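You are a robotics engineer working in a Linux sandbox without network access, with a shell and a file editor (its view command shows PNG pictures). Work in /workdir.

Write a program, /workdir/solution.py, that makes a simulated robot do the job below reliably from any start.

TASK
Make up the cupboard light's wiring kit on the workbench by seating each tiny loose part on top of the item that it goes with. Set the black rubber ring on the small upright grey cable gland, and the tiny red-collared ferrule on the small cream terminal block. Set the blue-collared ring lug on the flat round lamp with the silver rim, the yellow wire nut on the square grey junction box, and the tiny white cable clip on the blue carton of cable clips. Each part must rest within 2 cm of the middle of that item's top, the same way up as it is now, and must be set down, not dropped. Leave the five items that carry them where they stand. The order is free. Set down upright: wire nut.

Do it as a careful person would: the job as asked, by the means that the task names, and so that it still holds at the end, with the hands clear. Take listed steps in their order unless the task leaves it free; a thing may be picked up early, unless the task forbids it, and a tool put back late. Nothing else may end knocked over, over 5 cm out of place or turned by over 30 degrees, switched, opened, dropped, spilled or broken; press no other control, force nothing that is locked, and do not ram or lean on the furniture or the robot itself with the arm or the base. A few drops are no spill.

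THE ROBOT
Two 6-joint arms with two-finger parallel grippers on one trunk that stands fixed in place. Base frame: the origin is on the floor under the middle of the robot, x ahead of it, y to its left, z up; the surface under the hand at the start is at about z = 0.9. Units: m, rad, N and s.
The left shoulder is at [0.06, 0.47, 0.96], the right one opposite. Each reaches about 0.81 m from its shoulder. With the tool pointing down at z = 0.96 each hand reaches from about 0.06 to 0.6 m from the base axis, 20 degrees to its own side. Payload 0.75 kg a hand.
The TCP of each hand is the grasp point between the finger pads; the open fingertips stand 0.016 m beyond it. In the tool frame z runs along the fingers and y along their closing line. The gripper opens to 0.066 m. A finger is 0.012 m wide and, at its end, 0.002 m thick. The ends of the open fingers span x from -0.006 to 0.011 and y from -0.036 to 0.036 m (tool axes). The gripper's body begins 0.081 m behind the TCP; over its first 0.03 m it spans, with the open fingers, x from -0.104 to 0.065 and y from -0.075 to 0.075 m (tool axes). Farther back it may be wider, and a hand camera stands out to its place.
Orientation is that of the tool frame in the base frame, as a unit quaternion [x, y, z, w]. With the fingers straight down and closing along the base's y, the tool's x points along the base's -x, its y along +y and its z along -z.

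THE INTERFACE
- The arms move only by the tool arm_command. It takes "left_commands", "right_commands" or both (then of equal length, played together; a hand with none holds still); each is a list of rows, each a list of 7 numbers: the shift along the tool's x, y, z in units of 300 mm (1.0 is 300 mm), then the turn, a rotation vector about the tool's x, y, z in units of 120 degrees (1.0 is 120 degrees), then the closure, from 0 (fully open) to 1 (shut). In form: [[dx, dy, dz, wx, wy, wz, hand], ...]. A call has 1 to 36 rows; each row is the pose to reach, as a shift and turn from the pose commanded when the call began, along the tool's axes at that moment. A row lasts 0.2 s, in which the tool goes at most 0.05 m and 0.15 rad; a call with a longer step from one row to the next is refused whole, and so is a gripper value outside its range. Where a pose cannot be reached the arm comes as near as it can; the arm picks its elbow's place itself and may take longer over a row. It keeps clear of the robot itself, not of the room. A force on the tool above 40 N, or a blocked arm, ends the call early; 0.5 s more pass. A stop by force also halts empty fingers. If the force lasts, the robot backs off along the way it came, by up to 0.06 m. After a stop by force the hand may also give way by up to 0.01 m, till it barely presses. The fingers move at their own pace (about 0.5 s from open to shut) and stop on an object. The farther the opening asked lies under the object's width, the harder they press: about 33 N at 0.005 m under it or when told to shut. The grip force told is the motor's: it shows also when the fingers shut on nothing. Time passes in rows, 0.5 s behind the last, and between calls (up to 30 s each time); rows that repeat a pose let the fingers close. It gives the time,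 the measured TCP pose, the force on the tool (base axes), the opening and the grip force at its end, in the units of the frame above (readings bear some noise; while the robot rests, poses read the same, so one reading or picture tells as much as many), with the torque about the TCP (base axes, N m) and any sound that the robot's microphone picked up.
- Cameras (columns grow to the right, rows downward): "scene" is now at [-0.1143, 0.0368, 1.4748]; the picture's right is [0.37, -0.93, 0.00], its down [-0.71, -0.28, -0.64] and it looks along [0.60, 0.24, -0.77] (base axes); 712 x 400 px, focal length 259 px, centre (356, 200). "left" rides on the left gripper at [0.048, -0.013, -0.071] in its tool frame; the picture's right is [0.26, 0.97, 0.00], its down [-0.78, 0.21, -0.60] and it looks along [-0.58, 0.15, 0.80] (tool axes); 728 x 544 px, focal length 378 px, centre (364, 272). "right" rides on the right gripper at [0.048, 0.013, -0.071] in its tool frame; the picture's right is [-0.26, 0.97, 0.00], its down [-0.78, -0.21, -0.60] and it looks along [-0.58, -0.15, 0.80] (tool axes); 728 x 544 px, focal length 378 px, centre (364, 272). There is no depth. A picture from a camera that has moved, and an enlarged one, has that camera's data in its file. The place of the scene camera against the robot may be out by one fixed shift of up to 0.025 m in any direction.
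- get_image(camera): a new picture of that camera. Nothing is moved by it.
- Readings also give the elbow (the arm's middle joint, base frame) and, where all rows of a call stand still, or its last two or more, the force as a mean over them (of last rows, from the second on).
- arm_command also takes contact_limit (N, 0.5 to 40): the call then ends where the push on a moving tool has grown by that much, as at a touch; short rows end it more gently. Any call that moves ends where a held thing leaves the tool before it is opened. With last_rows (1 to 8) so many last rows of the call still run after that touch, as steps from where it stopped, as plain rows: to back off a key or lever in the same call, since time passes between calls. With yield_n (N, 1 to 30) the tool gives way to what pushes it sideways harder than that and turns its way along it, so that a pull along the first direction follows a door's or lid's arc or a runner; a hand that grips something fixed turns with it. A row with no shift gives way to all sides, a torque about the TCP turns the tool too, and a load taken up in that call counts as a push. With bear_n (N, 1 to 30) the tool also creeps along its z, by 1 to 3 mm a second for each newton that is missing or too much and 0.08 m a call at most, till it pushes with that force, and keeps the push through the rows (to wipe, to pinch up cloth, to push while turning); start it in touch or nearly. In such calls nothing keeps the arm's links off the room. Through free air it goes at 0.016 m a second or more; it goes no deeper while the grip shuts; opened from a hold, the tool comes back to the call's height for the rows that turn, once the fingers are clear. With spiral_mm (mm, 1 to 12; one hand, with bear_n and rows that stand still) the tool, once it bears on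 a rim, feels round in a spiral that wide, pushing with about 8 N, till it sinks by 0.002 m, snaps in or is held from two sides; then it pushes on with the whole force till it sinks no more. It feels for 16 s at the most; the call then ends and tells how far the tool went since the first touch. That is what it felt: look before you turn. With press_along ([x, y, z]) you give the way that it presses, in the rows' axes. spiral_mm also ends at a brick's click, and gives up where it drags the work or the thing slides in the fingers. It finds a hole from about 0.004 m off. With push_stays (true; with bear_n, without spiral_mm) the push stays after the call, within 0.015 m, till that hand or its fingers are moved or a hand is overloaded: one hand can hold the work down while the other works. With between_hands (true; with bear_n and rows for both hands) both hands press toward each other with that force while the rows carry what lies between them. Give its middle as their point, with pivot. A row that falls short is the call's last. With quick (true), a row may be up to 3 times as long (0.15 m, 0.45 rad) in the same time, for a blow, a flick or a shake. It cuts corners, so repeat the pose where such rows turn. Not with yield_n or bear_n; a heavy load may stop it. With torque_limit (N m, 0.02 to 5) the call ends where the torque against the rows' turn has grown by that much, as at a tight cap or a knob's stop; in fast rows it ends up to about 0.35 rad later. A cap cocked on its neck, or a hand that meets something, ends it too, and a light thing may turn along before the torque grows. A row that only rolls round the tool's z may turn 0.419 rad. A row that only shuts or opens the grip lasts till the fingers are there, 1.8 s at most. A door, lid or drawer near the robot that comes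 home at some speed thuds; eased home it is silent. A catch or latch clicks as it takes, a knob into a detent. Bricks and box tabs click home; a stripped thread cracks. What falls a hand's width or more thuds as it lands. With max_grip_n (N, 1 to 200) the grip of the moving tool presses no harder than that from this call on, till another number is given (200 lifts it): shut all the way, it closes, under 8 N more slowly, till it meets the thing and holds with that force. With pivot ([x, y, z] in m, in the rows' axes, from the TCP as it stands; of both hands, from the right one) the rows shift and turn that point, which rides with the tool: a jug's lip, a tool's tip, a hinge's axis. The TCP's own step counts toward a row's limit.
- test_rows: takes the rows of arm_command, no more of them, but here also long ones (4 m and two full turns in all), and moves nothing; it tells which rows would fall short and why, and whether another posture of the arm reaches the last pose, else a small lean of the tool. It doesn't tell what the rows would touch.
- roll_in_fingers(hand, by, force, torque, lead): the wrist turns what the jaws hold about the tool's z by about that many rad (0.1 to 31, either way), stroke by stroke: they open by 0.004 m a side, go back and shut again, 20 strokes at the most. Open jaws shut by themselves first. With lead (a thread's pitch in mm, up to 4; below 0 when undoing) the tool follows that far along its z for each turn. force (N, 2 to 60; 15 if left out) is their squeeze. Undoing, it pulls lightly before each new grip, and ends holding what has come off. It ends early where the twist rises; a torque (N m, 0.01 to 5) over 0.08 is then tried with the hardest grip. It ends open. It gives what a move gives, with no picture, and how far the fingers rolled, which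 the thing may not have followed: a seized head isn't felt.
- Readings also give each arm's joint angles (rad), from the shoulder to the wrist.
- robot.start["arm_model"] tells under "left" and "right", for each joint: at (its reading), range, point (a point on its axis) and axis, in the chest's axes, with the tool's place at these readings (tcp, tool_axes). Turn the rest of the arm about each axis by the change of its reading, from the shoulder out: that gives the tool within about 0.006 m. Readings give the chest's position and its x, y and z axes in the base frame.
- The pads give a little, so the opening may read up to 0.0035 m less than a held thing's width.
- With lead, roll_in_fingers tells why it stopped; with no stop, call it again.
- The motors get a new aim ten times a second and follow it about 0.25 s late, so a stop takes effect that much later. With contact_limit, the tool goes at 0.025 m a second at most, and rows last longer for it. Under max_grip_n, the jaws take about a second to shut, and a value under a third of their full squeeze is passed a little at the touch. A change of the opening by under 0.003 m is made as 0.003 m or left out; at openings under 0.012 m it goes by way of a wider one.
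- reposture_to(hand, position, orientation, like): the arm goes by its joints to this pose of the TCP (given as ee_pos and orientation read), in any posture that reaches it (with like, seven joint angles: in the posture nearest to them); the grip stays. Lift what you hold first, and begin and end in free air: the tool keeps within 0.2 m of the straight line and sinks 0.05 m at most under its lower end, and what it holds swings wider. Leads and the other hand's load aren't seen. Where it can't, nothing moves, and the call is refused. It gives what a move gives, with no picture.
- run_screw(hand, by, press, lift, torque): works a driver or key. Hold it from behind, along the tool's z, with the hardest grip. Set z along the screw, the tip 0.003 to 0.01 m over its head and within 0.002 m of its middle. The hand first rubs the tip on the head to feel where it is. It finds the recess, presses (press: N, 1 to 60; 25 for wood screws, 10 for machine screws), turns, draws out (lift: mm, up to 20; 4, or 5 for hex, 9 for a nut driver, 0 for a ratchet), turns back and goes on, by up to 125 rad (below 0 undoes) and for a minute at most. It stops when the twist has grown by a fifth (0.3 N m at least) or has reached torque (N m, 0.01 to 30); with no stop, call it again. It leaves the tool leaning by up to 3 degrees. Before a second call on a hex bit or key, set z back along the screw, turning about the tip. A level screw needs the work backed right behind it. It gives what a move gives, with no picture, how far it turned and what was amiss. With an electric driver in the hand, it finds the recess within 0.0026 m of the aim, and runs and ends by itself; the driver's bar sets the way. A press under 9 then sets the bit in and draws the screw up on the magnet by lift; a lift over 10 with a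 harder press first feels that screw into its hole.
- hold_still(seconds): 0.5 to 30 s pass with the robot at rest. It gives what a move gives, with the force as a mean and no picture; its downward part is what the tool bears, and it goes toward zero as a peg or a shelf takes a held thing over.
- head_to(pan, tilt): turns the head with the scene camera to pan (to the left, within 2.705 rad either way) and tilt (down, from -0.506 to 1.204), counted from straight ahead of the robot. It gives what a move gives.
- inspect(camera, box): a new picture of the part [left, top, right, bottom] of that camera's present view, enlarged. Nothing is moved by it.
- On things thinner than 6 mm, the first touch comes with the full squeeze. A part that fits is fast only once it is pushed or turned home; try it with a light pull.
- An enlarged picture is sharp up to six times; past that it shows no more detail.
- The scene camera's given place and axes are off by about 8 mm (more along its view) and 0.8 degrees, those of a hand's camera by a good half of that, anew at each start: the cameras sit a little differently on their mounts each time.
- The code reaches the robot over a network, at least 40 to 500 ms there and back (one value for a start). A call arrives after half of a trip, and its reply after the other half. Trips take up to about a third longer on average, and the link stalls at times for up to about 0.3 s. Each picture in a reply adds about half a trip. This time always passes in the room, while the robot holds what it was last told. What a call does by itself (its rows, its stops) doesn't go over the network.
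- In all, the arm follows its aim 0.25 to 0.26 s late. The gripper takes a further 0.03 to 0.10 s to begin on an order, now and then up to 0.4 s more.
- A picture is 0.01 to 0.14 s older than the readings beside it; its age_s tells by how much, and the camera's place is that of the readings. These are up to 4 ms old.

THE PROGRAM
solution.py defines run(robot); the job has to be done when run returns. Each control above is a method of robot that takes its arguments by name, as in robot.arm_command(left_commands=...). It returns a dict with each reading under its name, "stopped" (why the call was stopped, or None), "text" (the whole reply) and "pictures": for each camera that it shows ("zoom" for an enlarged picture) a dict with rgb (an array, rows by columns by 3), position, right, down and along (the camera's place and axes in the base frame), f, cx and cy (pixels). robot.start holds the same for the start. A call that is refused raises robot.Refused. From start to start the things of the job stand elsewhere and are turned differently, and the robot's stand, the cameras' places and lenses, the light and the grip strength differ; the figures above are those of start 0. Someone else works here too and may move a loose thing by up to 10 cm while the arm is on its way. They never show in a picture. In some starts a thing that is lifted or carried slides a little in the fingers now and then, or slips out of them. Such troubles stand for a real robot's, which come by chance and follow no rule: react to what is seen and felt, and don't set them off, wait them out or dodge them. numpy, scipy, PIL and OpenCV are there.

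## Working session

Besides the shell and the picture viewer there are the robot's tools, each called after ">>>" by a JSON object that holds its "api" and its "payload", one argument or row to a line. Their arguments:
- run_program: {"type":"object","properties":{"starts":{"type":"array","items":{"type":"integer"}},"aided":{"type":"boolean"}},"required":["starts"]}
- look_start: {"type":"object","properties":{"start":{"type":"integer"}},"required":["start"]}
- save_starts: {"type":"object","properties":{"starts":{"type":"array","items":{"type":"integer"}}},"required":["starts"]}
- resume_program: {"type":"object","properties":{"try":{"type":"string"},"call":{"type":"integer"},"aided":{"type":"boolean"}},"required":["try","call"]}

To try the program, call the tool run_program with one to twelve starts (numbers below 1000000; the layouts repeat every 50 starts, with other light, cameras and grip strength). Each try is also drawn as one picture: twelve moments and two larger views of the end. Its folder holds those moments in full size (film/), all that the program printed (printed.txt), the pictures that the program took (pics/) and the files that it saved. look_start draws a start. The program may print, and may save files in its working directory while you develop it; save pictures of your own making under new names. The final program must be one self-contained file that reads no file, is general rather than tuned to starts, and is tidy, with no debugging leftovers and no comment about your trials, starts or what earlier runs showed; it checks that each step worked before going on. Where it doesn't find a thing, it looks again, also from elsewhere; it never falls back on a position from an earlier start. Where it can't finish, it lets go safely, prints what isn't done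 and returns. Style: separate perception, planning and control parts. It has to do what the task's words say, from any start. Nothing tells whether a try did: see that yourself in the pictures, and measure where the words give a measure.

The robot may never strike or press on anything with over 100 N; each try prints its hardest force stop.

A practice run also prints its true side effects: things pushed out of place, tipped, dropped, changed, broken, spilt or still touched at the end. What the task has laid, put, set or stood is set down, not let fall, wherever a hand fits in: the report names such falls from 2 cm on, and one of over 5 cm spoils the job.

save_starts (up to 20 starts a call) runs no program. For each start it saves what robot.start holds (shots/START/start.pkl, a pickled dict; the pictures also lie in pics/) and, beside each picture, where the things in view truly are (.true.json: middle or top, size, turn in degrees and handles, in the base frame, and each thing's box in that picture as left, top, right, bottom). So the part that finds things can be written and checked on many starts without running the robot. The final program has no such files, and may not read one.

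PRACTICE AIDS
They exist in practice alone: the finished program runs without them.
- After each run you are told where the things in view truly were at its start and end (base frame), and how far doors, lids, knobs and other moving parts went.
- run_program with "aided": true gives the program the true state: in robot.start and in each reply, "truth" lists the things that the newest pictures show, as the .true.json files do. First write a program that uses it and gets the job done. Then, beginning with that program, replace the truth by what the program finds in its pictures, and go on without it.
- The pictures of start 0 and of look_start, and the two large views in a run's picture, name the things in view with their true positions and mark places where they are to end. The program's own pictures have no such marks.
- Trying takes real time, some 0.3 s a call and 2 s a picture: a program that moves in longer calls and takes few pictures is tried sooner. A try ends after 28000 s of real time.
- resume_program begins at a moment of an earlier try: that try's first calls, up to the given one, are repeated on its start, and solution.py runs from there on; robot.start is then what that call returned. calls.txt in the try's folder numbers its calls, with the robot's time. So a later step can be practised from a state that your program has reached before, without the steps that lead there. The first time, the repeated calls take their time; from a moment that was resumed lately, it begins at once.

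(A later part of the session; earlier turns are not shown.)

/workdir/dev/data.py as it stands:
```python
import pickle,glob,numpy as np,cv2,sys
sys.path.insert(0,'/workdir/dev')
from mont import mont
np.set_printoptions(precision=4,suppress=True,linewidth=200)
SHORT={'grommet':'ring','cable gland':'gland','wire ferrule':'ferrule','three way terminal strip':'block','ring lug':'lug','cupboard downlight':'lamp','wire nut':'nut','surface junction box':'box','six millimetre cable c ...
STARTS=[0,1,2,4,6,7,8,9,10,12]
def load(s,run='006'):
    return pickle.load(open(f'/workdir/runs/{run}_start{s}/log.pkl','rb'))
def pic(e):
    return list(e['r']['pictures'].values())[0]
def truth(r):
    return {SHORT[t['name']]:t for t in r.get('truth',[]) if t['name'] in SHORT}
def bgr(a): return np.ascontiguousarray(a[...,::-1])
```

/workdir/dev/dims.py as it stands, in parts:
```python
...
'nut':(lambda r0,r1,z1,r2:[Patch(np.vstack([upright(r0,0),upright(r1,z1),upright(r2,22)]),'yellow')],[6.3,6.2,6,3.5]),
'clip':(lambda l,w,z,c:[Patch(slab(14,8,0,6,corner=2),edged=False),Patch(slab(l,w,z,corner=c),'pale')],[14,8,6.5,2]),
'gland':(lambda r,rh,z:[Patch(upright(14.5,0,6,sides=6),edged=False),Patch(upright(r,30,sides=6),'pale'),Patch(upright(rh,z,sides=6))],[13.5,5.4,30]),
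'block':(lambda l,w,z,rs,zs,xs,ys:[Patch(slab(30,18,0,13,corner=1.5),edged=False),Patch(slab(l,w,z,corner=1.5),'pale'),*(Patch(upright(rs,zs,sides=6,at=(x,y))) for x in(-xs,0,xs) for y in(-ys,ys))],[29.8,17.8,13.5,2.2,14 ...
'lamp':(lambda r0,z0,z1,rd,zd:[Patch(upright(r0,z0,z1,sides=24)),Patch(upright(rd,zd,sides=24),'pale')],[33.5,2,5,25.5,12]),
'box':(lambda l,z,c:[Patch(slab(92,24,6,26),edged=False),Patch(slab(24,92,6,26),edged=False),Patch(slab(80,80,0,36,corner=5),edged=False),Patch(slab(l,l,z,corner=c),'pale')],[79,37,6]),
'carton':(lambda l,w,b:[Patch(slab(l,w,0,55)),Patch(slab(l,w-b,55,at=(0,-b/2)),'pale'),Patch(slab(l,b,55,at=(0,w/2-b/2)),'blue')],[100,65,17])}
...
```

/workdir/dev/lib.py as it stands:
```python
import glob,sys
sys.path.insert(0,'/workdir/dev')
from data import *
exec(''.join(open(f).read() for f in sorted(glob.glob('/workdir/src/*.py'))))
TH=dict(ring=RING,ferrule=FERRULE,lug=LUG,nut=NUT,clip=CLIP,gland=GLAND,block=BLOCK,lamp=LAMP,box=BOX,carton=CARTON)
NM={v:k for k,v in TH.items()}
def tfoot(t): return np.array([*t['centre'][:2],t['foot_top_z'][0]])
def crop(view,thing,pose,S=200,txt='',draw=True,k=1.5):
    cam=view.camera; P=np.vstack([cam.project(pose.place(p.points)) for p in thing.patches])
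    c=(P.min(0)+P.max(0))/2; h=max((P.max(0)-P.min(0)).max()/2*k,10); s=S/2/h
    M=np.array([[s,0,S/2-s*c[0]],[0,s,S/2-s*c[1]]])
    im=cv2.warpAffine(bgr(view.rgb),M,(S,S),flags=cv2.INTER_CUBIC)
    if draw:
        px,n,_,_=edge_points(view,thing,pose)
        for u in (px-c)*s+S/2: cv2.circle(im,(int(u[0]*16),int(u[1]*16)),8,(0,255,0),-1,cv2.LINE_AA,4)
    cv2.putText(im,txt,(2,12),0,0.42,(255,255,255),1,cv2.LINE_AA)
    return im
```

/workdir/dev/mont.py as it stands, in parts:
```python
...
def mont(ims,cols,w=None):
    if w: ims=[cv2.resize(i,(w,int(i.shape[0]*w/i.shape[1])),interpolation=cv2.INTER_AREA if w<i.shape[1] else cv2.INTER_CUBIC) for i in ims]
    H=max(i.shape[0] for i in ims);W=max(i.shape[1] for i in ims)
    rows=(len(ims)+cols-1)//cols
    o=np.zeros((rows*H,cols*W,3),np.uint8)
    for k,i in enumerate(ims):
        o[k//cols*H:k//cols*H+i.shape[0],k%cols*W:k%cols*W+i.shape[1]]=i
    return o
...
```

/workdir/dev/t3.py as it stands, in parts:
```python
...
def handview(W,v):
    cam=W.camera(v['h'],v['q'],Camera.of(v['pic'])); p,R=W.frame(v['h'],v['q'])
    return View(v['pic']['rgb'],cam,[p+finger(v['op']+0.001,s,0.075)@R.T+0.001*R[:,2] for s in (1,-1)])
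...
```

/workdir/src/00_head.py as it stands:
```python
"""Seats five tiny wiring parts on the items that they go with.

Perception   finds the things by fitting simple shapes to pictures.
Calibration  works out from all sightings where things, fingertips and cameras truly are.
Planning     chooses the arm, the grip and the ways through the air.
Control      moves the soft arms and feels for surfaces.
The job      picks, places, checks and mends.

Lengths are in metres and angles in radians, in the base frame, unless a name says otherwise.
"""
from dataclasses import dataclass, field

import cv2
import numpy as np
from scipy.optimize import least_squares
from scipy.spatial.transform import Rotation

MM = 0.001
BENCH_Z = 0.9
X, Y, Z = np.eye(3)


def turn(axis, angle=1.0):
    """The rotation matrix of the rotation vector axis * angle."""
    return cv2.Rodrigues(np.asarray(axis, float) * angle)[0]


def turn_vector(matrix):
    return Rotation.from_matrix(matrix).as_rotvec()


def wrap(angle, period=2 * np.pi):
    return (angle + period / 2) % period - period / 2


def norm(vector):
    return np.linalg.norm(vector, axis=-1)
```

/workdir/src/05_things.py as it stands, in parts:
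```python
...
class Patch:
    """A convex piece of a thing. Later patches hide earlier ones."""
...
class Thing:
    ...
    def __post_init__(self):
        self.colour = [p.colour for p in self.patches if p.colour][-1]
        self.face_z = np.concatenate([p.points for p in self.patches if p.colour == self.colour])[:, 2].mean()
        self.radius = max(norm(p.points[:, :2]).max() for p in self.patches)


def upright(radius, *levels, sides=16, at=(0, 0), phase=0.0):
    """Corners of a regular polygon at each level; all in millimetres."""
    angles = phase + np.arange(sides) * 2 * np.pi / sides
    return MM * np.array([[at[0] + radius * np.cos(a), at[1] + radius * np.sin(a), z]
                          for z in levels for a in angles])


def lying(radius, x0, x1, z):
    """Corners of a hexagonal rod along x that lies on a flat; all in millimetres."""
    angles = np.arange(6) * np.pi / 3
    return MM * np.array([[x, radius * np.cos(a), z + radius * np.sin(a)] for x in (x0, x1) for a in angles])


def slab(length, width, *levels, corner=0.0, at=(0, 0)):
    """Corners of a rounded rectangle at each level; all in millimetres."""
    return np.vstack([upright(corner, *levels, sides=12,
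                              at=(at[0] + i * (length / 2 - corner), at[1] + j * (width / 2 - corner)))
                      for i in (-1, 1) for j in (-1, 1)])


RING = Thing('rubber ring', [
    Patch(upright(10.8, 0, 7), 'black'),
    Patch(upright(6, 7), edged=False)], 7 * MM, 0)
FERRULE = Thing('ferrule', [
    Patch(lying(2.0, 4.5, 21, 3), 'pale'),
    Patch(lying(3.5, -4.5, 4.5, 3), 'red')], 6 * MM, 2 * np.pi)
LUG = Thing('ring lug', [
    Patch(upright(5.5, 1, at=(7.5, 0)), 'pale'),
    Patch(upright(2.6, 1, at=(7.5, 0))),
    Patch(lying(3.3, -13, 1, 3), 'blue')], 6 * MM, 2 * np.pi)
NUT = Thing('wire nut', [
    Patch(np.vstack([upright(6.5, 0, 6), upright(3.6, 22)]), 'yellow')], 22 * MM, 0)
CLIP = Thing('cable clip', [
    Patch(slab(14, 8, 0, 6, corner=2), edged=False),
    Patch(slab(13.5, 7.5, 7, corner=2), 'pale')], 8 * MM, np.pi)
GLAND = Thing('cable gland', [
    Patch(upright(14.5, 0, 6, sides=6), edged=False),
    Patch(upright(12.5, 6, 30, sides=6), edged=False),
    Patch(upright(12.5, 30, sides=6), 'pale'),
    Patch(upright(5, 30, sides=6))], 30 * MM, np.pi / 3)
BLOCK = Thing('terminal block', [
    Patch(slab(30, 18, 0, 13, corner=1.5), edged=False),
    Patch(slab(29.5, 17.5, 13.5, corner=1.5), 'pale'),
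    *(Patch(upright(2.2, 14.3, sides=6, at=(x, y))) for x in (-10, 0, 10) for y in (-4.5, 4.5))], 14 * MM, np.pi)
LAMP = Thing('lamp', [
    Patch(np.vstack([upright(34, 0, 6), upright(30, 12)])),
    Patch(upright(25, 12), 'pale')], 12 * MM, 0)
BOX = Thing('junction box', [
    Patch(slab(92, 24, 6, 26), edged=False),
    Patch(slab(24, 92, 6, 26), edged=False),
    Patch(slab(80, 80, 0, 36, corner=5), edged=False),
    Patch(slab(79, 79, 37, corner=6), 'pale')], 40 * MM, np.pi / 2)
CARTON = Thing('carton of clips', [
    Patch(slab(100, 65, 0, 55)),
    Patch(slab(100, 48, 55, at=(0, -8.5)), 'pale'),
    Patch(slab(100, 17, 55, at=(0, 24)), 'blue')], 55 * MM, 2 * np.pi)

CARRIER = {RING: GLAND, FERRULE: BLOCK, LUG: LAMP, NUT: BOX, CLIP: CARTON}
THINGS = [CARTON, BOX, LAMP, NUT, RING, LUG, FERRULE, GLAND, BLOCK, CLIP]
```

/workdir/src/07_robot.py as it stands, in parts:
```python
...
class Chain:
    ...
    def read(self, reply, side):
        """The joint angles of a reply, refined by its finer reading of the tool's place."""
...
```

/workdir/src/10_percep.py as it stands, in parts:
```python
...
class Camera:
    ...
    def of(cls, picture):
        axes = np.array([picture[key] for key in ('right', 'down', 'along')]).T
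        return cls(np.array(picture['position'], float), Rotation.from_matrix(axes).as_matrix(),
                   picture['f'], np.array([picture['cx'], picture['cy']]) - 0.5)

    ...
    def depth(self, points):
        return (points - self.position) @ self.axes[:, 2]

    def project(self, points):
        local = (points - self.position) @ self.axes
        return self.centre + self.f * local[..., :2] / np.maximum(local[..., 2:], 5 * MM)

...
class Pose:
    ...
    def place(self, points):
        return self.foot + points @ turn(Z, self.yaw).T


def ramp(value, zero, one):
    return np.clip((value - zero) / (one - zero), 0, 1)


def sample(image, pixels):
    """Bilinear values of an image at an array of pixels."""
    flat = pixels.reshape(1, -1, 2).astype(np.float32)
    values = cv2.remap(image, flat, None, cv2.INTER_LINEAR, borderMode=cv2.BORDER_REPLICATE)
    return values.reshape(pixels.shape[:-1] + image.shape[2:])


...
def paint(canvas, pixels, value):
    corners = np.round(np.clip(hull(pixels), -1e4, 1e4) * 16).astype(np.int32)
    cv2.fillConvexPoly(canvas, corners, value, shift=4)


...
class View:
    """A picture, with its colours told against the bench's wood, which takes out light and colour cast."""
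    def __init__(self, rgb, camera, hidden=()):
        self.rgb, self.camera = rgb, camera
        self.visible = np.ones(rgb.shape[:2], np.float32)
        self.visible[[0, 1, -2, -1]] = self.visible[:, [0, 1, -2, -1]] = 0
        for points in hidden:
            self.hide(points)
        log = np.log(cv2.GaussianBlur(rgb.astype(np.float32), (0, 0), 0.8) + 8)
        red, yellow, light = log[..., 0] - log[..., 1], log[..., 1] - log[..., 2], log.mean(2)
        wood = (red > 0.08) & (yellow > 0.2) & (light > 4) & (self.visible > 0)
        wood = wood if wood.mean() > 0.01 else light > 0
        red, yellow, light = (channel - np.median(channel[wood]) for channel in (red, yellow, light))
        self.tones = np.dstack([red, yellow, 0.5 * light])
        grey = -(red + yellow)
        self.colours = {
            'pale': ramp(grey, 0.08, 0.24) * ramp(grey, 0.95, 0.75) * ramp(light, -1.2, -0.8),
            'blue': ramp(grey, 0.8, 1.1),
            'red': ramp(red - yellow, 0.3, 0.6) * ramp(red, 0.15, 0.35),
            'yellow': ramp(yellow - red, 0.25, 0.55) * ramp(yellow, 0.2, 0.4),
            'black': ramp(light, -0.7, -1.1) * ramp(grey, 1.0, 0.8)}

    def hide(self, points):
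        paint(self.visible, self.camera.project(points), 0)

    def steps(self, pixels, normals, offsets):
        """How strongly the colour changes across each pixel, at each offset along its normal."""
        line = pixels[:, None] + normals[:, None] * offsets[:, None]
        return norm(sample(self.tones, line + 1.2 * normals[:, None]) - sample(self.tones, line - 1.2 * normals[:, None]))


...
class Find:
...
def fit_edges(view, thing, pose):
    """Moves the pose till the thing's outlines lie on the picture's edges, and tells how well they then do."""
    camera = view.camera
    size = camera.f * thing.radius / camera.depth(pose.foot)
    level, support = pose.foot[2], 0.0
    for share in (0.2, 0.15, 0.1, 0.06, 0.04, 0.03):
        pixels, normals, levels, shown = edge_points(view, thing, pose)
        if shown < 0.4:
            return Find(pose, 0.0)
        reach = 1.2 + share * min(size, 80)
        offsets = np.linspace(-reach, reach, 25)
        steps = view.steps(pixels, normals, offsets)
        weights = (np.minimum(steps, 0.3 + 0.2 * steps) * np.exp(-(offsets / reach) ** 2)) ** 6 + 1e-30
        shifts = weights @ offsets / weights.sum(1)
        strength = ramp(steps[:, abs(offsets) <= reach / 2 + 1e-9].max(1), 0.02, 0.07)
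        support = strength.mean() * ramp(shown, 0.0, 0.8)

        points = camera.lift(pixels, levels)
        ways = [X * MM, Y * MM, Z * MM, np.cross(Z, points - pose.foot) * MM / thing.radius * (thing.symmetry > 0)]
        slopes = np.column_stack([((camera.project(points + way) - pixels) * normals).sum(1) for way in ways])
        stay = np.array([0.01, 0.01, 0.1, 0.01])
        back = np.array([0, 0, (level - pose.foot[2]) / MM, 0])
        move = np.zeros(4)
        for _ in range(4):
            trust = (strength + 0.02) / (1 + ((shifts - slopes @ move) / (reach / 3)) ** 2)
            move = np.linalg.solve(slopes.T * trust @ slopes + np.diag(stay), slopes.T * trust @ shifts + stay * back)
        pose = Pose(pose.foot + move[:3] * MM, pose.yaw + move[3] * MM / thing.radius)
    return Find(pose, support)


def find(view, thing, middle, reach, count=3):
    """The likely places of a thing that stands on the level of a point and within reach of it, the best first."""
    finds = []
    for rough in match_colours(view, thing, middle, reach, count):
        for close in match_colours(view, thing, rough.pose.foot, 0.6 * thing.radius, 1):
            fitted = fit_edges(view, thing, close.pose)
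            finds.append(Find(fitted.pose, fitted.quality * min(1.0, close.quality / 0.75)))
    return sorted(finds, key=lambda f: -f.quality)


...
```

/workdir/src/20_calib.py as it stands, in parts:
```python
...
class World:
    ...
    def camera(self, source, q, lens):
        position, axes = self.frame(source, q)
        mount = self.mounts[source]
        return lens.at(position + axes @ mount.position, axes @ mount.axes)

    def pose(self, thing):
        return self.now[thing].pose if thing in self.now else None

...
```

View /workdir/pics/m.png

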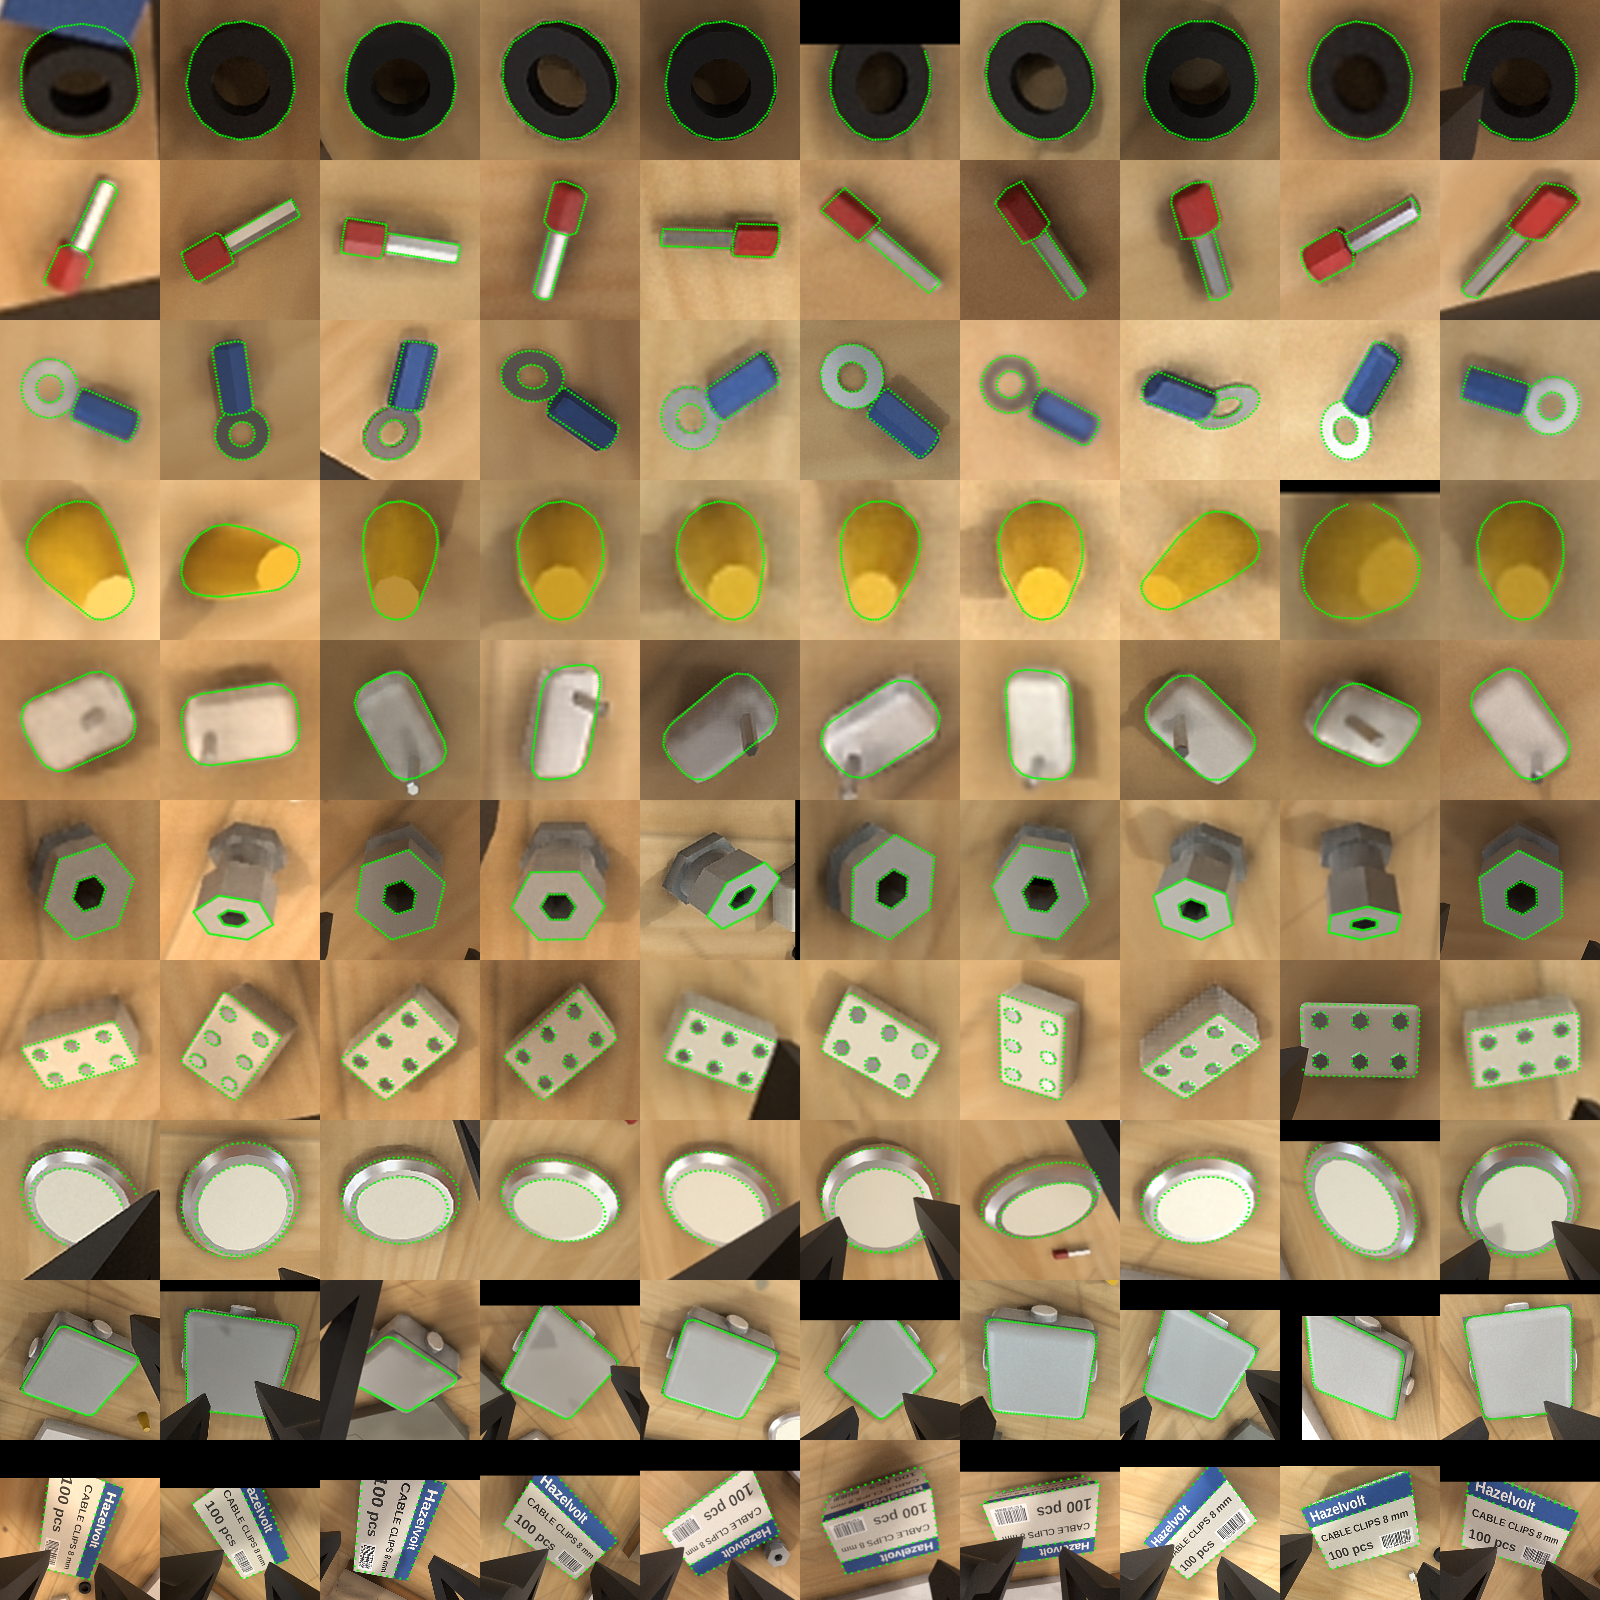

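```bash
cd /workdir && python - <<'E'
s=open('/workdir/src/05_things.py').read()
a=s.index("RING = Thing"); b=s.index("CARRIER =")
s=s[:a]+'''RING = Thing('rubber ring', [
    Patch(upright(10.8, 0, 7), 'black'),
    Patch(upright(6, 7), edged=False)], 7 * MM, 0)
FERRULE = Thing('ferrule', [
    Patch(lying(1.8, 4, 19.4, 3), 'pale'),
    Patch(lying(3.4, -4, 4, 3), 'red')], 6 * MM, 2 * np.pi)
LUG = Thing('ring lug', [
    Patch(upright(6, 0.6, at=(13, 0)), 'pale'),
    Patch(upright(2.85, 0.6, at=(13, 0))),
    Patch(lying(3.4, -6.6, 6.6, 3), 'blue')], 6 * MM, 2 * np.pi)
NUT = Thing('wire nut', [
    Patch(np.vstack([upright(6.05, 0), upright(5.7, 6.4), upright(3.35, 22)]), 'yellow')], 22 * MM, 0)
CLIP = Thing('cable clip', [
    Patch(slab(14, 8, 0, 6, corner=2), edged=False),
    Patch(slab(14.3, 8.2, 4, 7, corner=2.5), 'pale')], 8 * MM, np.pi)
GLAND = Thing('cable gland', [
    Patch(upright(14.5, 0, 6), edged=False),
    Patch(upright(13.6, 6, 30, sides=6), edged=False),
    Patch(upright(13.6, 30, sides=6), 'pale'),
    Patch(upright(5.1, 30, sides=6), 'dark')], 30 * MM, np.pi / 3)
BLOCK = Thing('terminal block', [
    Patch(slab(30, 18, 0, 13, corner=1.5), edged=False),
    Patch(slab(30, 17.8, 13.3, corner=1.5), 'pale'),
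    *(Patch(upright(2.25, 14.2, sides=6, at=(x, y))) for x in (-10, 0, 10) for y in (-5, 5))], 14 * MM, np.pi)
LAMP = Thing('lamp', [
    Patch(upright(34.3, 3, 6, sides=24)),
    Patch(upright(27, 12.5, sides=24), 'pale')], 12 * MM, 0)
BOX = Thing('junction box', [
    Patch(slab(92, 24, 6, 26), edged=False),
    Patch(slab(24, 92, 6, 26), edged=False),
    Patch(slab(80, 80, 0, 34, corner=5), edged=False),
    Patch(slab(80, 80, 34, 37, corner=7), 'pale')], 40 * MM, np.pi / 2)
CARTON = Thing('carton of clips', [
    Patch(slab(100, 65, 0, 55)),
    Patch(slab(100, 47.6, 55, at=(0, -8.7)), 'pale'),
    Patch(slab(100, 17.4, 55, at=(0, 23.8)), 'blue')], 55 * MM, 2 * np.pi)

'''+s[b:]
s=s.replace("[p.colour for p in self.patches if p.colour][-1]","[p.colour for p in self.patches if p.colour not in (None, 'dark')][-1]")
open('/workdir/src/05_things.py','w').write(s)
s=open('/workdir/src/10_percep.py').read()
s=s.replace("""            'black': ramp""","""            'dark': ramp(light, -0.3, -0.7),
            'black': ramp""")
open('/workdir/src/10_percep.py','w').write(s)
s=open('/workdir/dev/dims.py').read()
s=s.replace("'clip':(lambda l,w,z,c:[Patch(slab(14,8,0,6,corner=2),edged=False),Patch(slab(l,w,z,corner=c),'pale')],[14,8,6.5,2])","'clip':(lambda l,w,z0,z,c:[Patch(slab(14,8,0,6,corner=2),edged=False),Patch(slab(l,w,z0,z,corner=c),'pale')],[14.3,8.2,4,7,2.5])")
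s=s.replace("[33.5,2,5,25.5,12]","[34.3,3,6,27,12.5]").replace("lambda l,z,c:","lambda l,z0,z,c:").replace("slab(l,l,z,corner=c),'pale')],[79,37,6]","slab(l,l,z0,z,corner=c),'pale')],[80,34,37,7]")
open('/workdir/dev/dims.py','w').write(s)
E
cd dev; export OMP_NUM_THREADS=1 OPENBLAS_NUM_THREADS=1; python t3.py | grep -v "^   [lr]" | cut -c1-200 | tail -12; python dims.py clip lamp box
python - <<'E'
import json,glob,collections
S=collections.defaultdict(set)
from data import SHORT
for f in glob.glob('/workdir/shots/*/pics/*.true.json'):
    d=json.load(open(f)); d=d if isinstance(d,list) else d.get('things',d)
    for t in d:
        if t['name'] in SHORT: S[t['name']].add(tuple(t['size']))
print(dict(S))
E
```

```text
10 dt 0.09 n 77 spots err ring(8,-0) clip(8,0) block(8,-0) carton(8,-0) ferrule(7,-1) gland(8,-0) lamp(8,-0) box(7,-1) nut(7,-2)
12 dt 0.09 n 87 spots err clip(3,-1) gland(1,-2) block(2,-2) carton(3,-2) ring(1,-1) ferrule(1,-2) lug(7,-2) nut(-1,-1) lamp(1,-1) box(-0,-2)
ring     | near n 28 lat 0.35/0.7 rng%   0.2+-0.8 | far n 32 lat 0.29/0.7 rng%  -1.8+-1.4 | scene n 18 lat 0.43/0.7 rng%   0.5+-0.5
ferrule  | near n 28 lat 0.36/0.9 rng%  -0.9+-1.4 | far n 51 lat 0.42/1.1 rng%  -1.2+-1.5 | scene n 16 lat 0.73/1.4 rng%   1.0+-0.9
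lug      | near n 17 lat 0.41/0.8 rng%   0.4+-0.3 | far n 16 lat 0.49/1.6 rng%   0.2+-0.8 | scene n  9 lat 0.49/0.6 rng%   0.6+-0.5
nut      | near n 21 lat 0.31/0.6 rng%  -0.3+-1.4 | far n 29 lat 0.32/1.1 rng%  -0.8+-0.8 | scene n 16 lat 0.36/0.7 rng%   0.5+-0.8
clip     | near n 23 lat 0.32/0.6 rng%   1.1+-0.8 | far n 22 lat 0.46/1.1 rng%   0.7+-1.4 | scene n 17 lat 0.53/0.7 rng%   0.7+-1.0
gland    | near n 34 lat 0.23/0.7 rng%   0.6+-0.5 | far n 51 lat 0.42/1.0 rng%   1.1+-0.8 | scene n 18 lat 0.39/0.6 rng%   1.2+-0.3
block    | near n 31 lat 0.28/0.6 rng%   0.0+-0.8 | far n 36 lat 0.52/0.9 rng%   0.9+-0.9 | scene n 19 lat 0.36/0.9 rng%   1.0+-0.6
lamp     | near n 26 lat 0.62/2.3 rng%  -0.9+-1.2 | far n 51 lat 0.81/2.3 rng%  -1.3+-0.9 | scene n 14 lat 1.45/2.0 rng%  -0.1+-0.5
box      | near n 21 lat 0.61/0.8 rng%  -1.9+-0.5 | far n 20 lat 1.34/2.7 rng%   0.5+-3.2 | scene n 18 lat 1.09/2.8 rng%   0.8+-0.4
carton   | near n 14 lat 0.42/0.8 rng%   0.0+-0.4 | far n  7 lat 0.62/1.1 rng%   0.0+-0.2 | scene n 11 lat 0.33/1.2 rng%  -0.2+-0.1
clip 22 [14.04  8.09  2.47  7.17  2.26] res 0.14
lamp 22 [34.67  5.57  5.21 27.6  13.43] res 0.68
box 22 [78.15 30.98 37.33  6.31] res 0.25
{'surface junction box': {(0.08, 0.08, 0.04)}, 'ring lug': {(0.026, 0.011, 0.006)}, 'cupboard downlight': {(0.068, 0.068, 0.012)}, 'wire ferrule': {(0.009, 0.007, 0.006)}, 'three way terminal strip': {(0.03, 0.018, 0.014)}, 'grommet': {(0.022, 0.021, 0.007)}, 'cable gland': {(0.029, 0.028, 0.03)}, 'six millimetre cable clip': {(0.014, 0.008, 0.008)}, 'cable clip box': {(0.1, 0.065, 0.055)}, 'wire nut': {(0.013, 0.013, 0.022)}}
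```

```bash
cd /workdir && sed -i "s/Patch(slab(14.3, 8.2, 4, 7, corner=2.5), 'pale')/Patch(slab(14, 8.1, 2.5, 7.2, corner=2.3), 'pale')/; s/Patch(slab(80, 80, 34, 37, corner=7), 'pale')/Patch(slab(78.2, 78.2, 31, 37.3, corner=6.3), 'pale')/" src/05_things.py && cd dev && python - <<'E'
from t3 import *
ims=[]
for s in (1,4,7,12):
    D=pickle.load(open(f'/tmp/prep{s}.pkl','rb')); W,T0=pickle.load(open(f'/tmp/W{s}.pkl','rb'))
    sp=[v for k,v in W.now.items() if k.name=='lamp'][0]
    for sg in [g for g in sp.sightings if g.source!='scene'][2::3][:2]:
        V=handview(W,D['views'][sg.i]); ims.append(crop(V,LAMP,sp.pose,S=360,k=1.15))
cv2.imwrite('../pics/m.png',mont(ims,4))
E
```

```text
(no output)
```

View /workdir/pics/m.png

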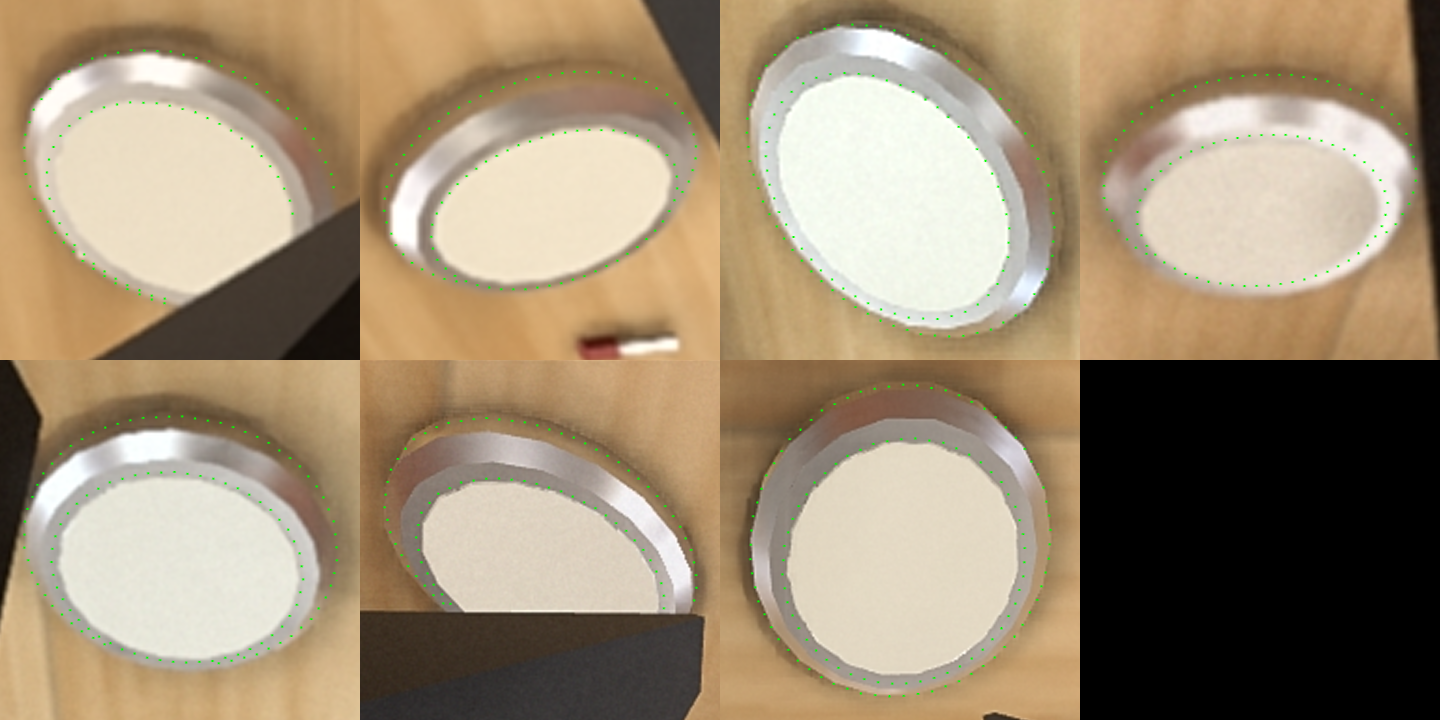

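```bash
cd /workdir && python - <<'E'
s=open('/workdir/src/05_things.py').read()
s=s.replace("""    Patch(upright(34.3, 3, 6, sides=24)),
    Patch(upright(27, 12.5, sides=24), 'pale')]""","""    Patch(upright(34, 0, 7), edged=False),
    Patch(np.vstack([upright(33.7, 7, sides=24), upright(30, 12, sides=24)])),
    Patch(upright(26.3, 12.3, sides=24), 'pale')]""")
open('/workdir/src/05_things.py','w').write(s)
s=open('/workdir/dev/dims.py').read()
s=s.replace("(lambda r0,z0,z1,rd,zd:[Patch(upright(r0,z0,z1,sides=24)),Patch(upright(rd,zd,sides=24),'pale')],[34.3,3,6,27,12.5])","(lambda r0,z0,r1,rd,zd:[Patch(np.vstack([upright(r0,z0,sides=24),upright(r1,12,sides=24)])),Patch(upright(rd,zd,sides=24),'pale')],[33.7,7,30,26.3,12.3])")
open('/workdir/dev/dims.py','w').write(s)
E
cd dev; export OMP_NUM_THREADS=1 OPENBLAS_NUM_THREADS=1; python t3.py | grep "^lamp\|^box\|^clip"; python dims.py lamp
cat > t4.py <<'E'
from t3 import *
tot=0
for s in STARTS:
    D=pickle.load(open(f'/tmp/prep{s}.pkl','rb')); W,T0=pickle.load(open(f'/tmp/W{s}.pkl','rb')); now={k.name:v.pose for k,v in W.now.items()}
    t0=time.time(); o=''
    for n,th in TH.items():
        good=[];bad=[]
        for v,y in zip(D['scene'][1:],(0.3,0,-0.3)):
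            V=View(v['pic']['rgb'],W.camera('scene',None,Camera.of(v['pic'])))
            for f in find(V,th,np.array([0.41,y,0.9]),(0.2,0.2),5):
                near=[k for k,p in now.items() if norm((p.foot-f.pose.foot)[:2])<0.012+[t for t in THINGS if t.name==k][0].radius]
                dz=(f.pose.foot[2]-0.9)*1e3
                if th.name in now and norm((now[th.name].foot-f.pose.foot)[:2])<0.012: good.append(f.quality)
                else: bad.append((round(f.quality,2),near[0][:7] if near else tuple(np.round(f.pose.foot[:2],2).tolist())))
        bad.sort(key=lambda b:-b[0])
        o+=' %s %.2f'%(n,max(good,default=0))+(' (%s)'%(bad[0],) if bad and bad[0][0]>0.45 else '')+';'
    print(s,'%.1fs'%(time.time()-t0),o.replace("np.float64","").replace("np.float32","").replace("'",""))
E
python t4.py
```

```text
clip     | near n 22 lat 0.25/0.5 rng%   0.0+-0.6 | far n 24 lat 0.33/0.7 rng%   0.5+-1.1 | scene n 17 lat 0.39/0.6 rng%   0.9+-0.4
lamp     | near n 27 lat 0.38/1.0 rng%  -0.2+-0.7 | far n 54 lat 0.43/1.3 rng%   0.6+-0.8 | scene n 14 lat 0.55/0.8 rng%   0.9+-0.4
box      | near n 22 lat 0.45/0.8 rng%  -0.1+-0.7 | far n 20 lat 0.91/2.3 rng%   0.7+-0.8 | scene n 18 lat 0.66/2.3 rng%   0.2+-0.3
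lamp 22 [34.04  6.91 29.95 26.82 13.85] res 0.44
0 3.8s  ring 0.84; ferrule 0.89; lug 0.00 (((0.71), carton )); nut 1.00; clip 1.00 (((0.76), (0.28, 0.05))); gland 1.00 (((0.72), rubber )); block 1.00 (((0.73), cable g)); lamp 1.00 (((0.52), carton )); box 1.00 (((0.69), carton )); carton 0.87;
1 3.8s  ring 0.92; ferrule 0.75; lug 0.65 (((0.63), carton )); nut 1.00; clip 1.00 (((0.77), ferrule)); gland 1.00 (((0.58), rubber )); block 1.00 (((0.68), cable g)); lamp 1.00 (((0.68), carton )); box 1.00 (((0.75), carton )); carton 1.00;
2 3.9s  ring 0.87 (((0.61), (0.62, 0.41))); ferrule 0.74; lug 0.72 (((0.53), carton )); nut 1.00; clip 1.00 (((0.87), carton )); gland 1.00 (((0.7), (0.5, 0.21))); block 0.99 (((0.68), cable g)); lamp 1.00 (((0.51), carton )); box 1.00 (((0.68), carton )); carton 0.86;
4 3.8s  ring 1.00; ferrule 1.00; lug 0.76 (((0.65), (0.54, 0.33))); nut 1.00; clip 1.00 (((0.7), ring lu)); gland 1.00 (((0.74), rubber )); block 1.00 (((0.64), cable g)); lamp 1.00 (((0.55), carton )); box 1.00 (((0.73), carton )); carton 0.86 (((0.51), carton ));
6 3.9s  ring 0.83; ferrule 0.89; lug 0.74 (((0.59), carton )); nut 1.00; clip 1.00 (((0.88), ring lu)); gland 1.00 (((0.72), rubber )); block 1.00 (((0.63), cable g)); lamp 1.00 (((0.74), (0.58, 0.4))); box 1.00 (((0.55), carton )); carton 0.99 (((0.56), carton ));
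7 3.7s  ring 0.95; ferrule 0.86; lug 0.00 (((0.69), carton )); nut 1.00; clip 1.00 (((0.68), (0.33, -0.14))); gland 1.00 (((0.69), rubber )); block 1.00 (((0.71), cable g)); lamp 1.00 (((0.57), carton )); box 1.00 (((0.66), carton )); carton 0.82;
8 3.6s  ring 0.96 (((0.55), (0.23, -0.49))); ferrule 0.87; lug 0.71 (((0.7), carton )); nut 1.00; clip 1.00 (((0.8), ring lu)); gland 1.00 (((0.68), (0.47, 0.1))); block 1.00 (((0.66), carton )); lamp 1.00 (((0.56), carton )); box 1.00 (((0.65), carton )); carton 0.67;
9 3.6s  ring 1.00; ferrule 0.95; lug 0.00 (((0.7), carton )); nut 1.00; clip 1.00 (((0.59), (0.37, 0.01))); gland 1.00 (((0.64), (0.41, 0.04))); block 1.00 (((0.63), cable g)); lamp 1.00 (((0.51), carton )); box 1.00 (((0.69), carton )); carton 0.83;
10 3.6s  ring 0.81; ferrule 0.77; lug 0.00 (((0.68), carton )); nut 1.00; clip 1.00 (((0.83), ferrule)); gland 1.00 (((0.83), (0.47, 0.16))); block 1.00 (((0.68), cable g)); lamp 1.00 (((0.63), carton )); box 1.00 (((0.66), carton )); carton 0.77;
12 3.5s  ring 0.96; ferrule 0.78; lug 0.68 (((0.53), carton )); nut 1.00; clip 1.00 (((0.85), ring lu)); gland 1.00 (((0.63), (0.43, 0.09))); block 1.00 (((0.69), cable g)); lamp 1.00 (((0.54), (0.48, 0.38))); box 1.00 (((0.83), carton )); carton 0.90;
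```

```bash
cd /workdir && sed -i "s/upright(33.7, 7, sides=24), upright(30, 12, sides=24)/upright(34, 7, sides=24), upright(30, 12, sides=24)/; s/upright(26.3, 12.3, sides=24)/upright(26.8, 13.6, sides=24)/" src/05_things.py && cd dev && cat > t5.py <<'E'
from t3 import *
import collections
S=collections.defaultdict(list)
for s in STARTS:
    D=pickle.load(open(f'/tmp/prep{s}.pkl','rb')); W,T0=pickle.load(open(f'/tmp/W{s}.pkl','rb')); now={k.name:v.pose for k,v in W.now.items()}
    Vs=[View(v['pic']['rgb'],W.camera('scene',None,Camera.of(v['pic']))) for v in D['scene'][1:]]+[handview(W,v) for v in D['views']]
    for V in Vs:
        for n,th in TH.items():
            if th.name not in now: continue
            P=now[th.name]; u=V.camera.project(P.foot)
            if not(0<u[0]<712 and 0<u[1]<V.rgb.shape[0]) or V.camera.depth(P.foot)/V.camera.f>0.001: continue
            if sample(V.visible,u[None])[0]<1: continue
            f=fit_edges(V,th,P)
            if f.quality<0.75: continue
            lab=np.zeros(V.visible.shape,np.uint8)
            for i,p in enumerate(th.patches): paint(lab,V.camera.project(f.pose.place(p.points)),i+1)
            for i,p in enumerate(th.patches[:4]):
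                m=(cv2.erode((lab==i+1).astype(np.uint8),np.ones((3,3)))>0)&(V.visible>0)
                if m.sum()>2 and p.colour: S[n,i,p.colour].append(np.median(V.tones[m],0)*[1,1,2])
            around=(cv2.dilate(lab,np.ones((13,13)))>0)&~(cv2.dilate(lab,np.ones((5,5)))>0)&(V.visible>0)
            if th.radius<0.021: S['around',0,''].append(np.median(V.tones[around],0)*[1,1,2])
for k,v in sorted(S.items()):
    v=np.array(v); f=lambda x:' '.join('%5.2f'%a for a in np.percentile(x,[1,10,50,90,99]))
    print(str(k).ljust(26),'%3d'%len(v),'grey',f(-v[:,0]-v[:,1]),'| r-y',f(v[:,0]-v[:,1]),'| light',f(v[:,2]))
E
python t5.py
```

```text
('around', 0, '')          544 grey -0.07 -0.05 -0.00  0.04  0.07 | r-y -0.03 -0.01  0.00  0.02  0.03 | light -0.48 -0.29 -0.09  0.04  0.16
('block', 1, 'pale')        89 grey  0.36  0.39  0.40  0.43  0.48 | r-y  0.06  0.07  0.08  0.09  0.10 | light  0.00  0.17  0.30  0.39  0.49
('box', 3, 'pale')          62 grey  0.47  0.47  0.49  0.50  0.51 | r-y  0.10  0.11  0.12  0.12  0.13 | light  0.00  0.08  0.12  0.16  0.31
('carton', 1, 'pale')       46 grey  0.40  0.42  0.44  0.46  0.50 | r-y  0.08  0.10  0.11  0.12  0.13 | light  0.10  0.19  0.36  0.48  0.51
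('carton', 2, 'blue')       46 grey  0.99  1.08  1.24  1.38  1.40 | r-y  0.25  0.25  0.27  0.30  0.31 | light -0.62 -0.54 -0.28 -0.20 -0.13
('clip', 1, 'pale')         63 grey  0.32  0.40  0.44  0.47  0.49 | r-y  0.11  0.11  0.12  0.13  0.14 | light -0.23  0.00  0.25  0.33  0.48
('ferrule', 0, 'pale')      93 grey  0.25  0.36  0.47  0.54  0.56 | r-y  0.11  0.12  0.13  0.17  0.19 | light -0.38 -0.22  0.12  0.47  0.60
('ferrule', 1, 'red')       93 grey -0.65 -0.58 -0.42 -0.22 -0.18 | r-y  0.56  0.70  0.85  0.96  1.00 | light -0.92 -0.72 -0.55 -0.39 -0.31
('gland', 2, 'pale')       105 grey  0.47  0.48  0.50  0.53  0.56 | r-y  0.11  0.11  0.12  0.13  0.13 | light -0.08 -0.02  0.13  0.22  0.31
('gland', 3, 'dark')       105 grey  0.19  0.28  0.48  0.51  0.54 | r-y  0.09  0.10  0.12  0.13  0.15 | light -1.66 -1.53 -1.09 -0.83 -0.57
('lamp', 2, 'pale')         91 grey  0.38  0.41  0.42  0.44  0.51 | r-y  0.05  0.08  0.09  0.10  0.10 | light  0.18  0.31  0.37  0.43  0.50
('lug', 0, 'pale')          45 grey  0.23  0.30  0.39  0.49  0.53 | r-y  0.09  0.12  0.13  0.15  0.17 | light -0.57 -0.38 -0.14  0.29  0.38
('lug', 2, 'blue')          45 grey  0.96  1.07  1.12  1.22  1.27 | r-y  0.27  0.29  0.30  0.33  0.34 | light -0.74 -0.67 -0.49 -0.33 -0.29
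('nut', 0, 'yellow')        64 grey -1.17 -1.14 -0.99 -0.85 -0.81 | r-y -0.93 -0.90 -0.81 -0.70 -0.65 | light -0.80 -0.68 -0.56 -0.43 -0.36
('ring', 0, 'black')        85 grey  0.28  0.36  0.45  0.50  0.55 | r-y  0.13  0.15  0.16  0.17  0.18 | light -1.43 -1.28 -1.06 -0.98 -0.92
```

```bash
cd /workdir && python - <<'E'
s=open('/workdir/src/10_percep.py').read()
a=s.index("            'pale': ramp"); b=s.index("    def steps")
s=s[:a]+'''            'pale': ramp(grey, 0.14, 0.3) * ramp(grey, 0.85, 0.65) * ramp(light, -0.9, -0.6),
            'blue': ramp(grey, 0.6, 0.9),
            'red': ramp(red - yellow, 0.3, 0.5) * ramp(grey, 0.3, 0.1),
            'yellow': ramp(yellow - red, 0.25, 0.5),
            'dark': ramp(light, -0.3, -0.6),
            'black': ramp(light, -0.6, -0.9) * ramp(abs(grey - 0.4), 0.45, 0.3)}

    def without(self, bodies):
        """The same view with these convex bodies (arrays of corners) left out."""
        view = copy.copy(self)
        view.visible = self.visible.copy()
        for points in bodies:
            if self.camera.depth(points).max() > 10 * MM:
                paint(view.visible, self.camera.project(points), 0)
        return view

'''+s[b:]
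s=s.replace('''        for points in hidden:
            self.hide(points)
''','''        self.visible = self.without(hidden).visible
''')
s=s.replace("abs(offsets) <= reach / 2 + 1e-9].max(1), 0.02, 0.07)","abs(offsets) <= reach / 2 + 1e-9].max(1), 0.04, 0.12)")
s=s.replace('''            finds.append(Find(fitted.pose, fitted.quality * min(1.0, close.quality / 0.75)))
''','''            misfit = abs(fitted.pose.foot[2] - middle[2]) / (view.camera.position[2] - middle[2])
            finds.append(Find(fitted.pose, fitted.quality * ramp(close.quality, 0, 0.65) * ramp(misfit, 0.3, 0.08)))
''')
open('/workdir/src/10_percep.py','w').write(s)
s=open('/workdir/src/00_head.py').read()
s=s.replace("from dataclasses","import copy\nfrom dataclasses")
open('/workdir/src/00_head.py','w').write(s)
s=open('/workdir/src/05_things.py').read()
s=s.replace("        self.radius = max(norm(p.points[:, :2]).max() for p in self.patches)","        self.points = np.vstack([p.points for p in self.patches])\n        self.radius = norm(self.points[:, :2]).max()")
s=s.replace("[CARTON, BOX, LAMP, NUT, RING, LUG, FERRULE, GLAND, BLOCK, CLIP]","[CARTON, BOX, LAMP, NUT, RING, LUG, FERRULE, BLOCK, GLAND, CLIP]")
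open('/workdir/src/05_things.py','w').write(s)
E
cd dev; cat > t4.py <<'E'
from t3 import *
ims=[]
for s in STARTS:
    D=pickle.load(open(f'/tmp/prep{s}.pkl','rb')); W,T0=pickle.load(open(f'/tmp/W{s}.pkl','rb'))
    t0=time.time(); o=''; Vs=[View(v['pic']['rgb'],Camera.of(v['pic'])) for v in D['scene'][1:]]
    for th in THINGS:
        F=sorted([(f,V) for V,y in zip(Vs,(0.3,0,-0.3)) for f in find(V,th,np.array([0.41,y,0.9]),(0.2,0.2),4)],key=lambda a:-a[0].quality)
        if not F: o+=' %s NONE'%NM[th]; continue
        f,V=F[0]; Vs=[V.without([f.pose.place(th.points)]) for V in Vs]
        bad=sorted([(f,V) for V,y in zip(Vs,(0.3,0,-0.3)) for f in find(V,th,np.array([0.41,y,0.9]),(0.2,0.2),4)],key=lambda a:-a[0].quality)
        o+=' %s %.2f/%.2f'%(NM[th],f.quality,bad[0][0].quality if bad else 0)
        if NM[th] in T0 and norm((f.pose.foot-tfoot(T0[NM[th]]))[:2])>0.045: o+='!!'
        if bad and bad[0][0].quality>0.45: ims.append(crop(bad[0][1],th,bad[0][0].pose,S=130,txt='%s %.2f'%(NM[th],bad[0][0].quality),k=2))
        if f.quality<0.8: ims.append(crop(V,th,f.pose,S=130,txt='TRUE %.2f'%f.quality,k=2))
    print(s,o)
cv2.imwrite('../pics/m.png',mont(ims,12))
E
export OMP_NUM_THREADS=1 OPENBLAS_NUM_THREADS=1; python t4.py
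```

```text
0  carton 0.99/0.18 box 1.00/0.76 lamp 0.98/0.39 nut 1.00/0.00 ring 1.00/0.21 lug 0.93/0.20 ferrule 1.00/0.21 block 0.97/0.59 gland 1.00/0.28 clip 1.00/0.51
1  carton 1.00/0.16 box 0.99/0.65 lamp 0.95/0.29 nut 1.00/0.00 ring 1.00/0.16 lug 0.88/0.25 ferrule 0.94/0.25 block 0.99/0.43 gland 1.00/0.27 clip 1.00/0.46
2  carton 1.00/0.22 box 0.99/0.42 lamp 1.00/0.51 nut 1.00/0.00 ring 0.97/0.67 lug 0.93/0.38 ferrule 0.79/0.24 block 0.88/0.51 gland 1.00/0.41 clip 1.00/0.35
4  carton 1.00/0.20 box 1.00/0.53 lamp 0.99/0.32 nut 1.00/0.00 ring 1.00/0.18 lug 1.00/0.23 ferrule 1.00/0.25 block 1.00/0.50 gland 1.00/0.28 clip 1.00/0.43
6  carton 1.00/0.23 box 0.97/0.48 lamp 0.96/0.32 nut 1.00/0.00 ring 1.00/0.33 lug 0.99/0.22 ferrule 1.00/0.23 block 0.99/0.53 gland 1.00/0.36 clip 1.00/0.50
7  carton 1.00/0.22 box 1.00/0.65 lamp 1.00/0.33 nut 1.00/0.00 ring 1.00/0.35 lug 0.85/0.23 ferrule 1.00/0.27 block 1.00/0.40 gland 1.00/0.42 clip 1.00/0.51
8  carton 0.97/0.17 box 0.97/0.26 lamp 0.92/0.45 nut 1.00/0.00 ring 1.00/0.34 lug 0.94/0.46 ferrule 1.00/0.24 block 0.96/0.53 gland 0.99/0.38 clip 1.00/0.36
9  carton 0.99/0.16 box 1.00/0.75 lamp 0.97/0.28 nut 1.00/0.00 ring 1.00/0.18 lug 0.82/0.27 ferrule 1.00/0.21 block 0.99/0.46 gland 1.00/0.28 clip 1.00/0.50
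10  carton 0.99/0.20 box 0.98/0.66 lamp 0.95/0.32 nut 1.00/0.00 ring 0.94/0.30 lug 0.81/0.22 ferrule 0.90/0.27 block 0.96/0.45 gland 1.00/0.41 clip 1.00/0.43
12  carton 1.00/0.18 box 1.00/0.55 lamp 0.97/0.32 nut 1.00/0.00 ring 1.00/0.14 lug 0.97/0.27 ferrule 0.92/0.23 block 0.97/0.52 gland 1.00/0.39 clip 0.99/0.36
```

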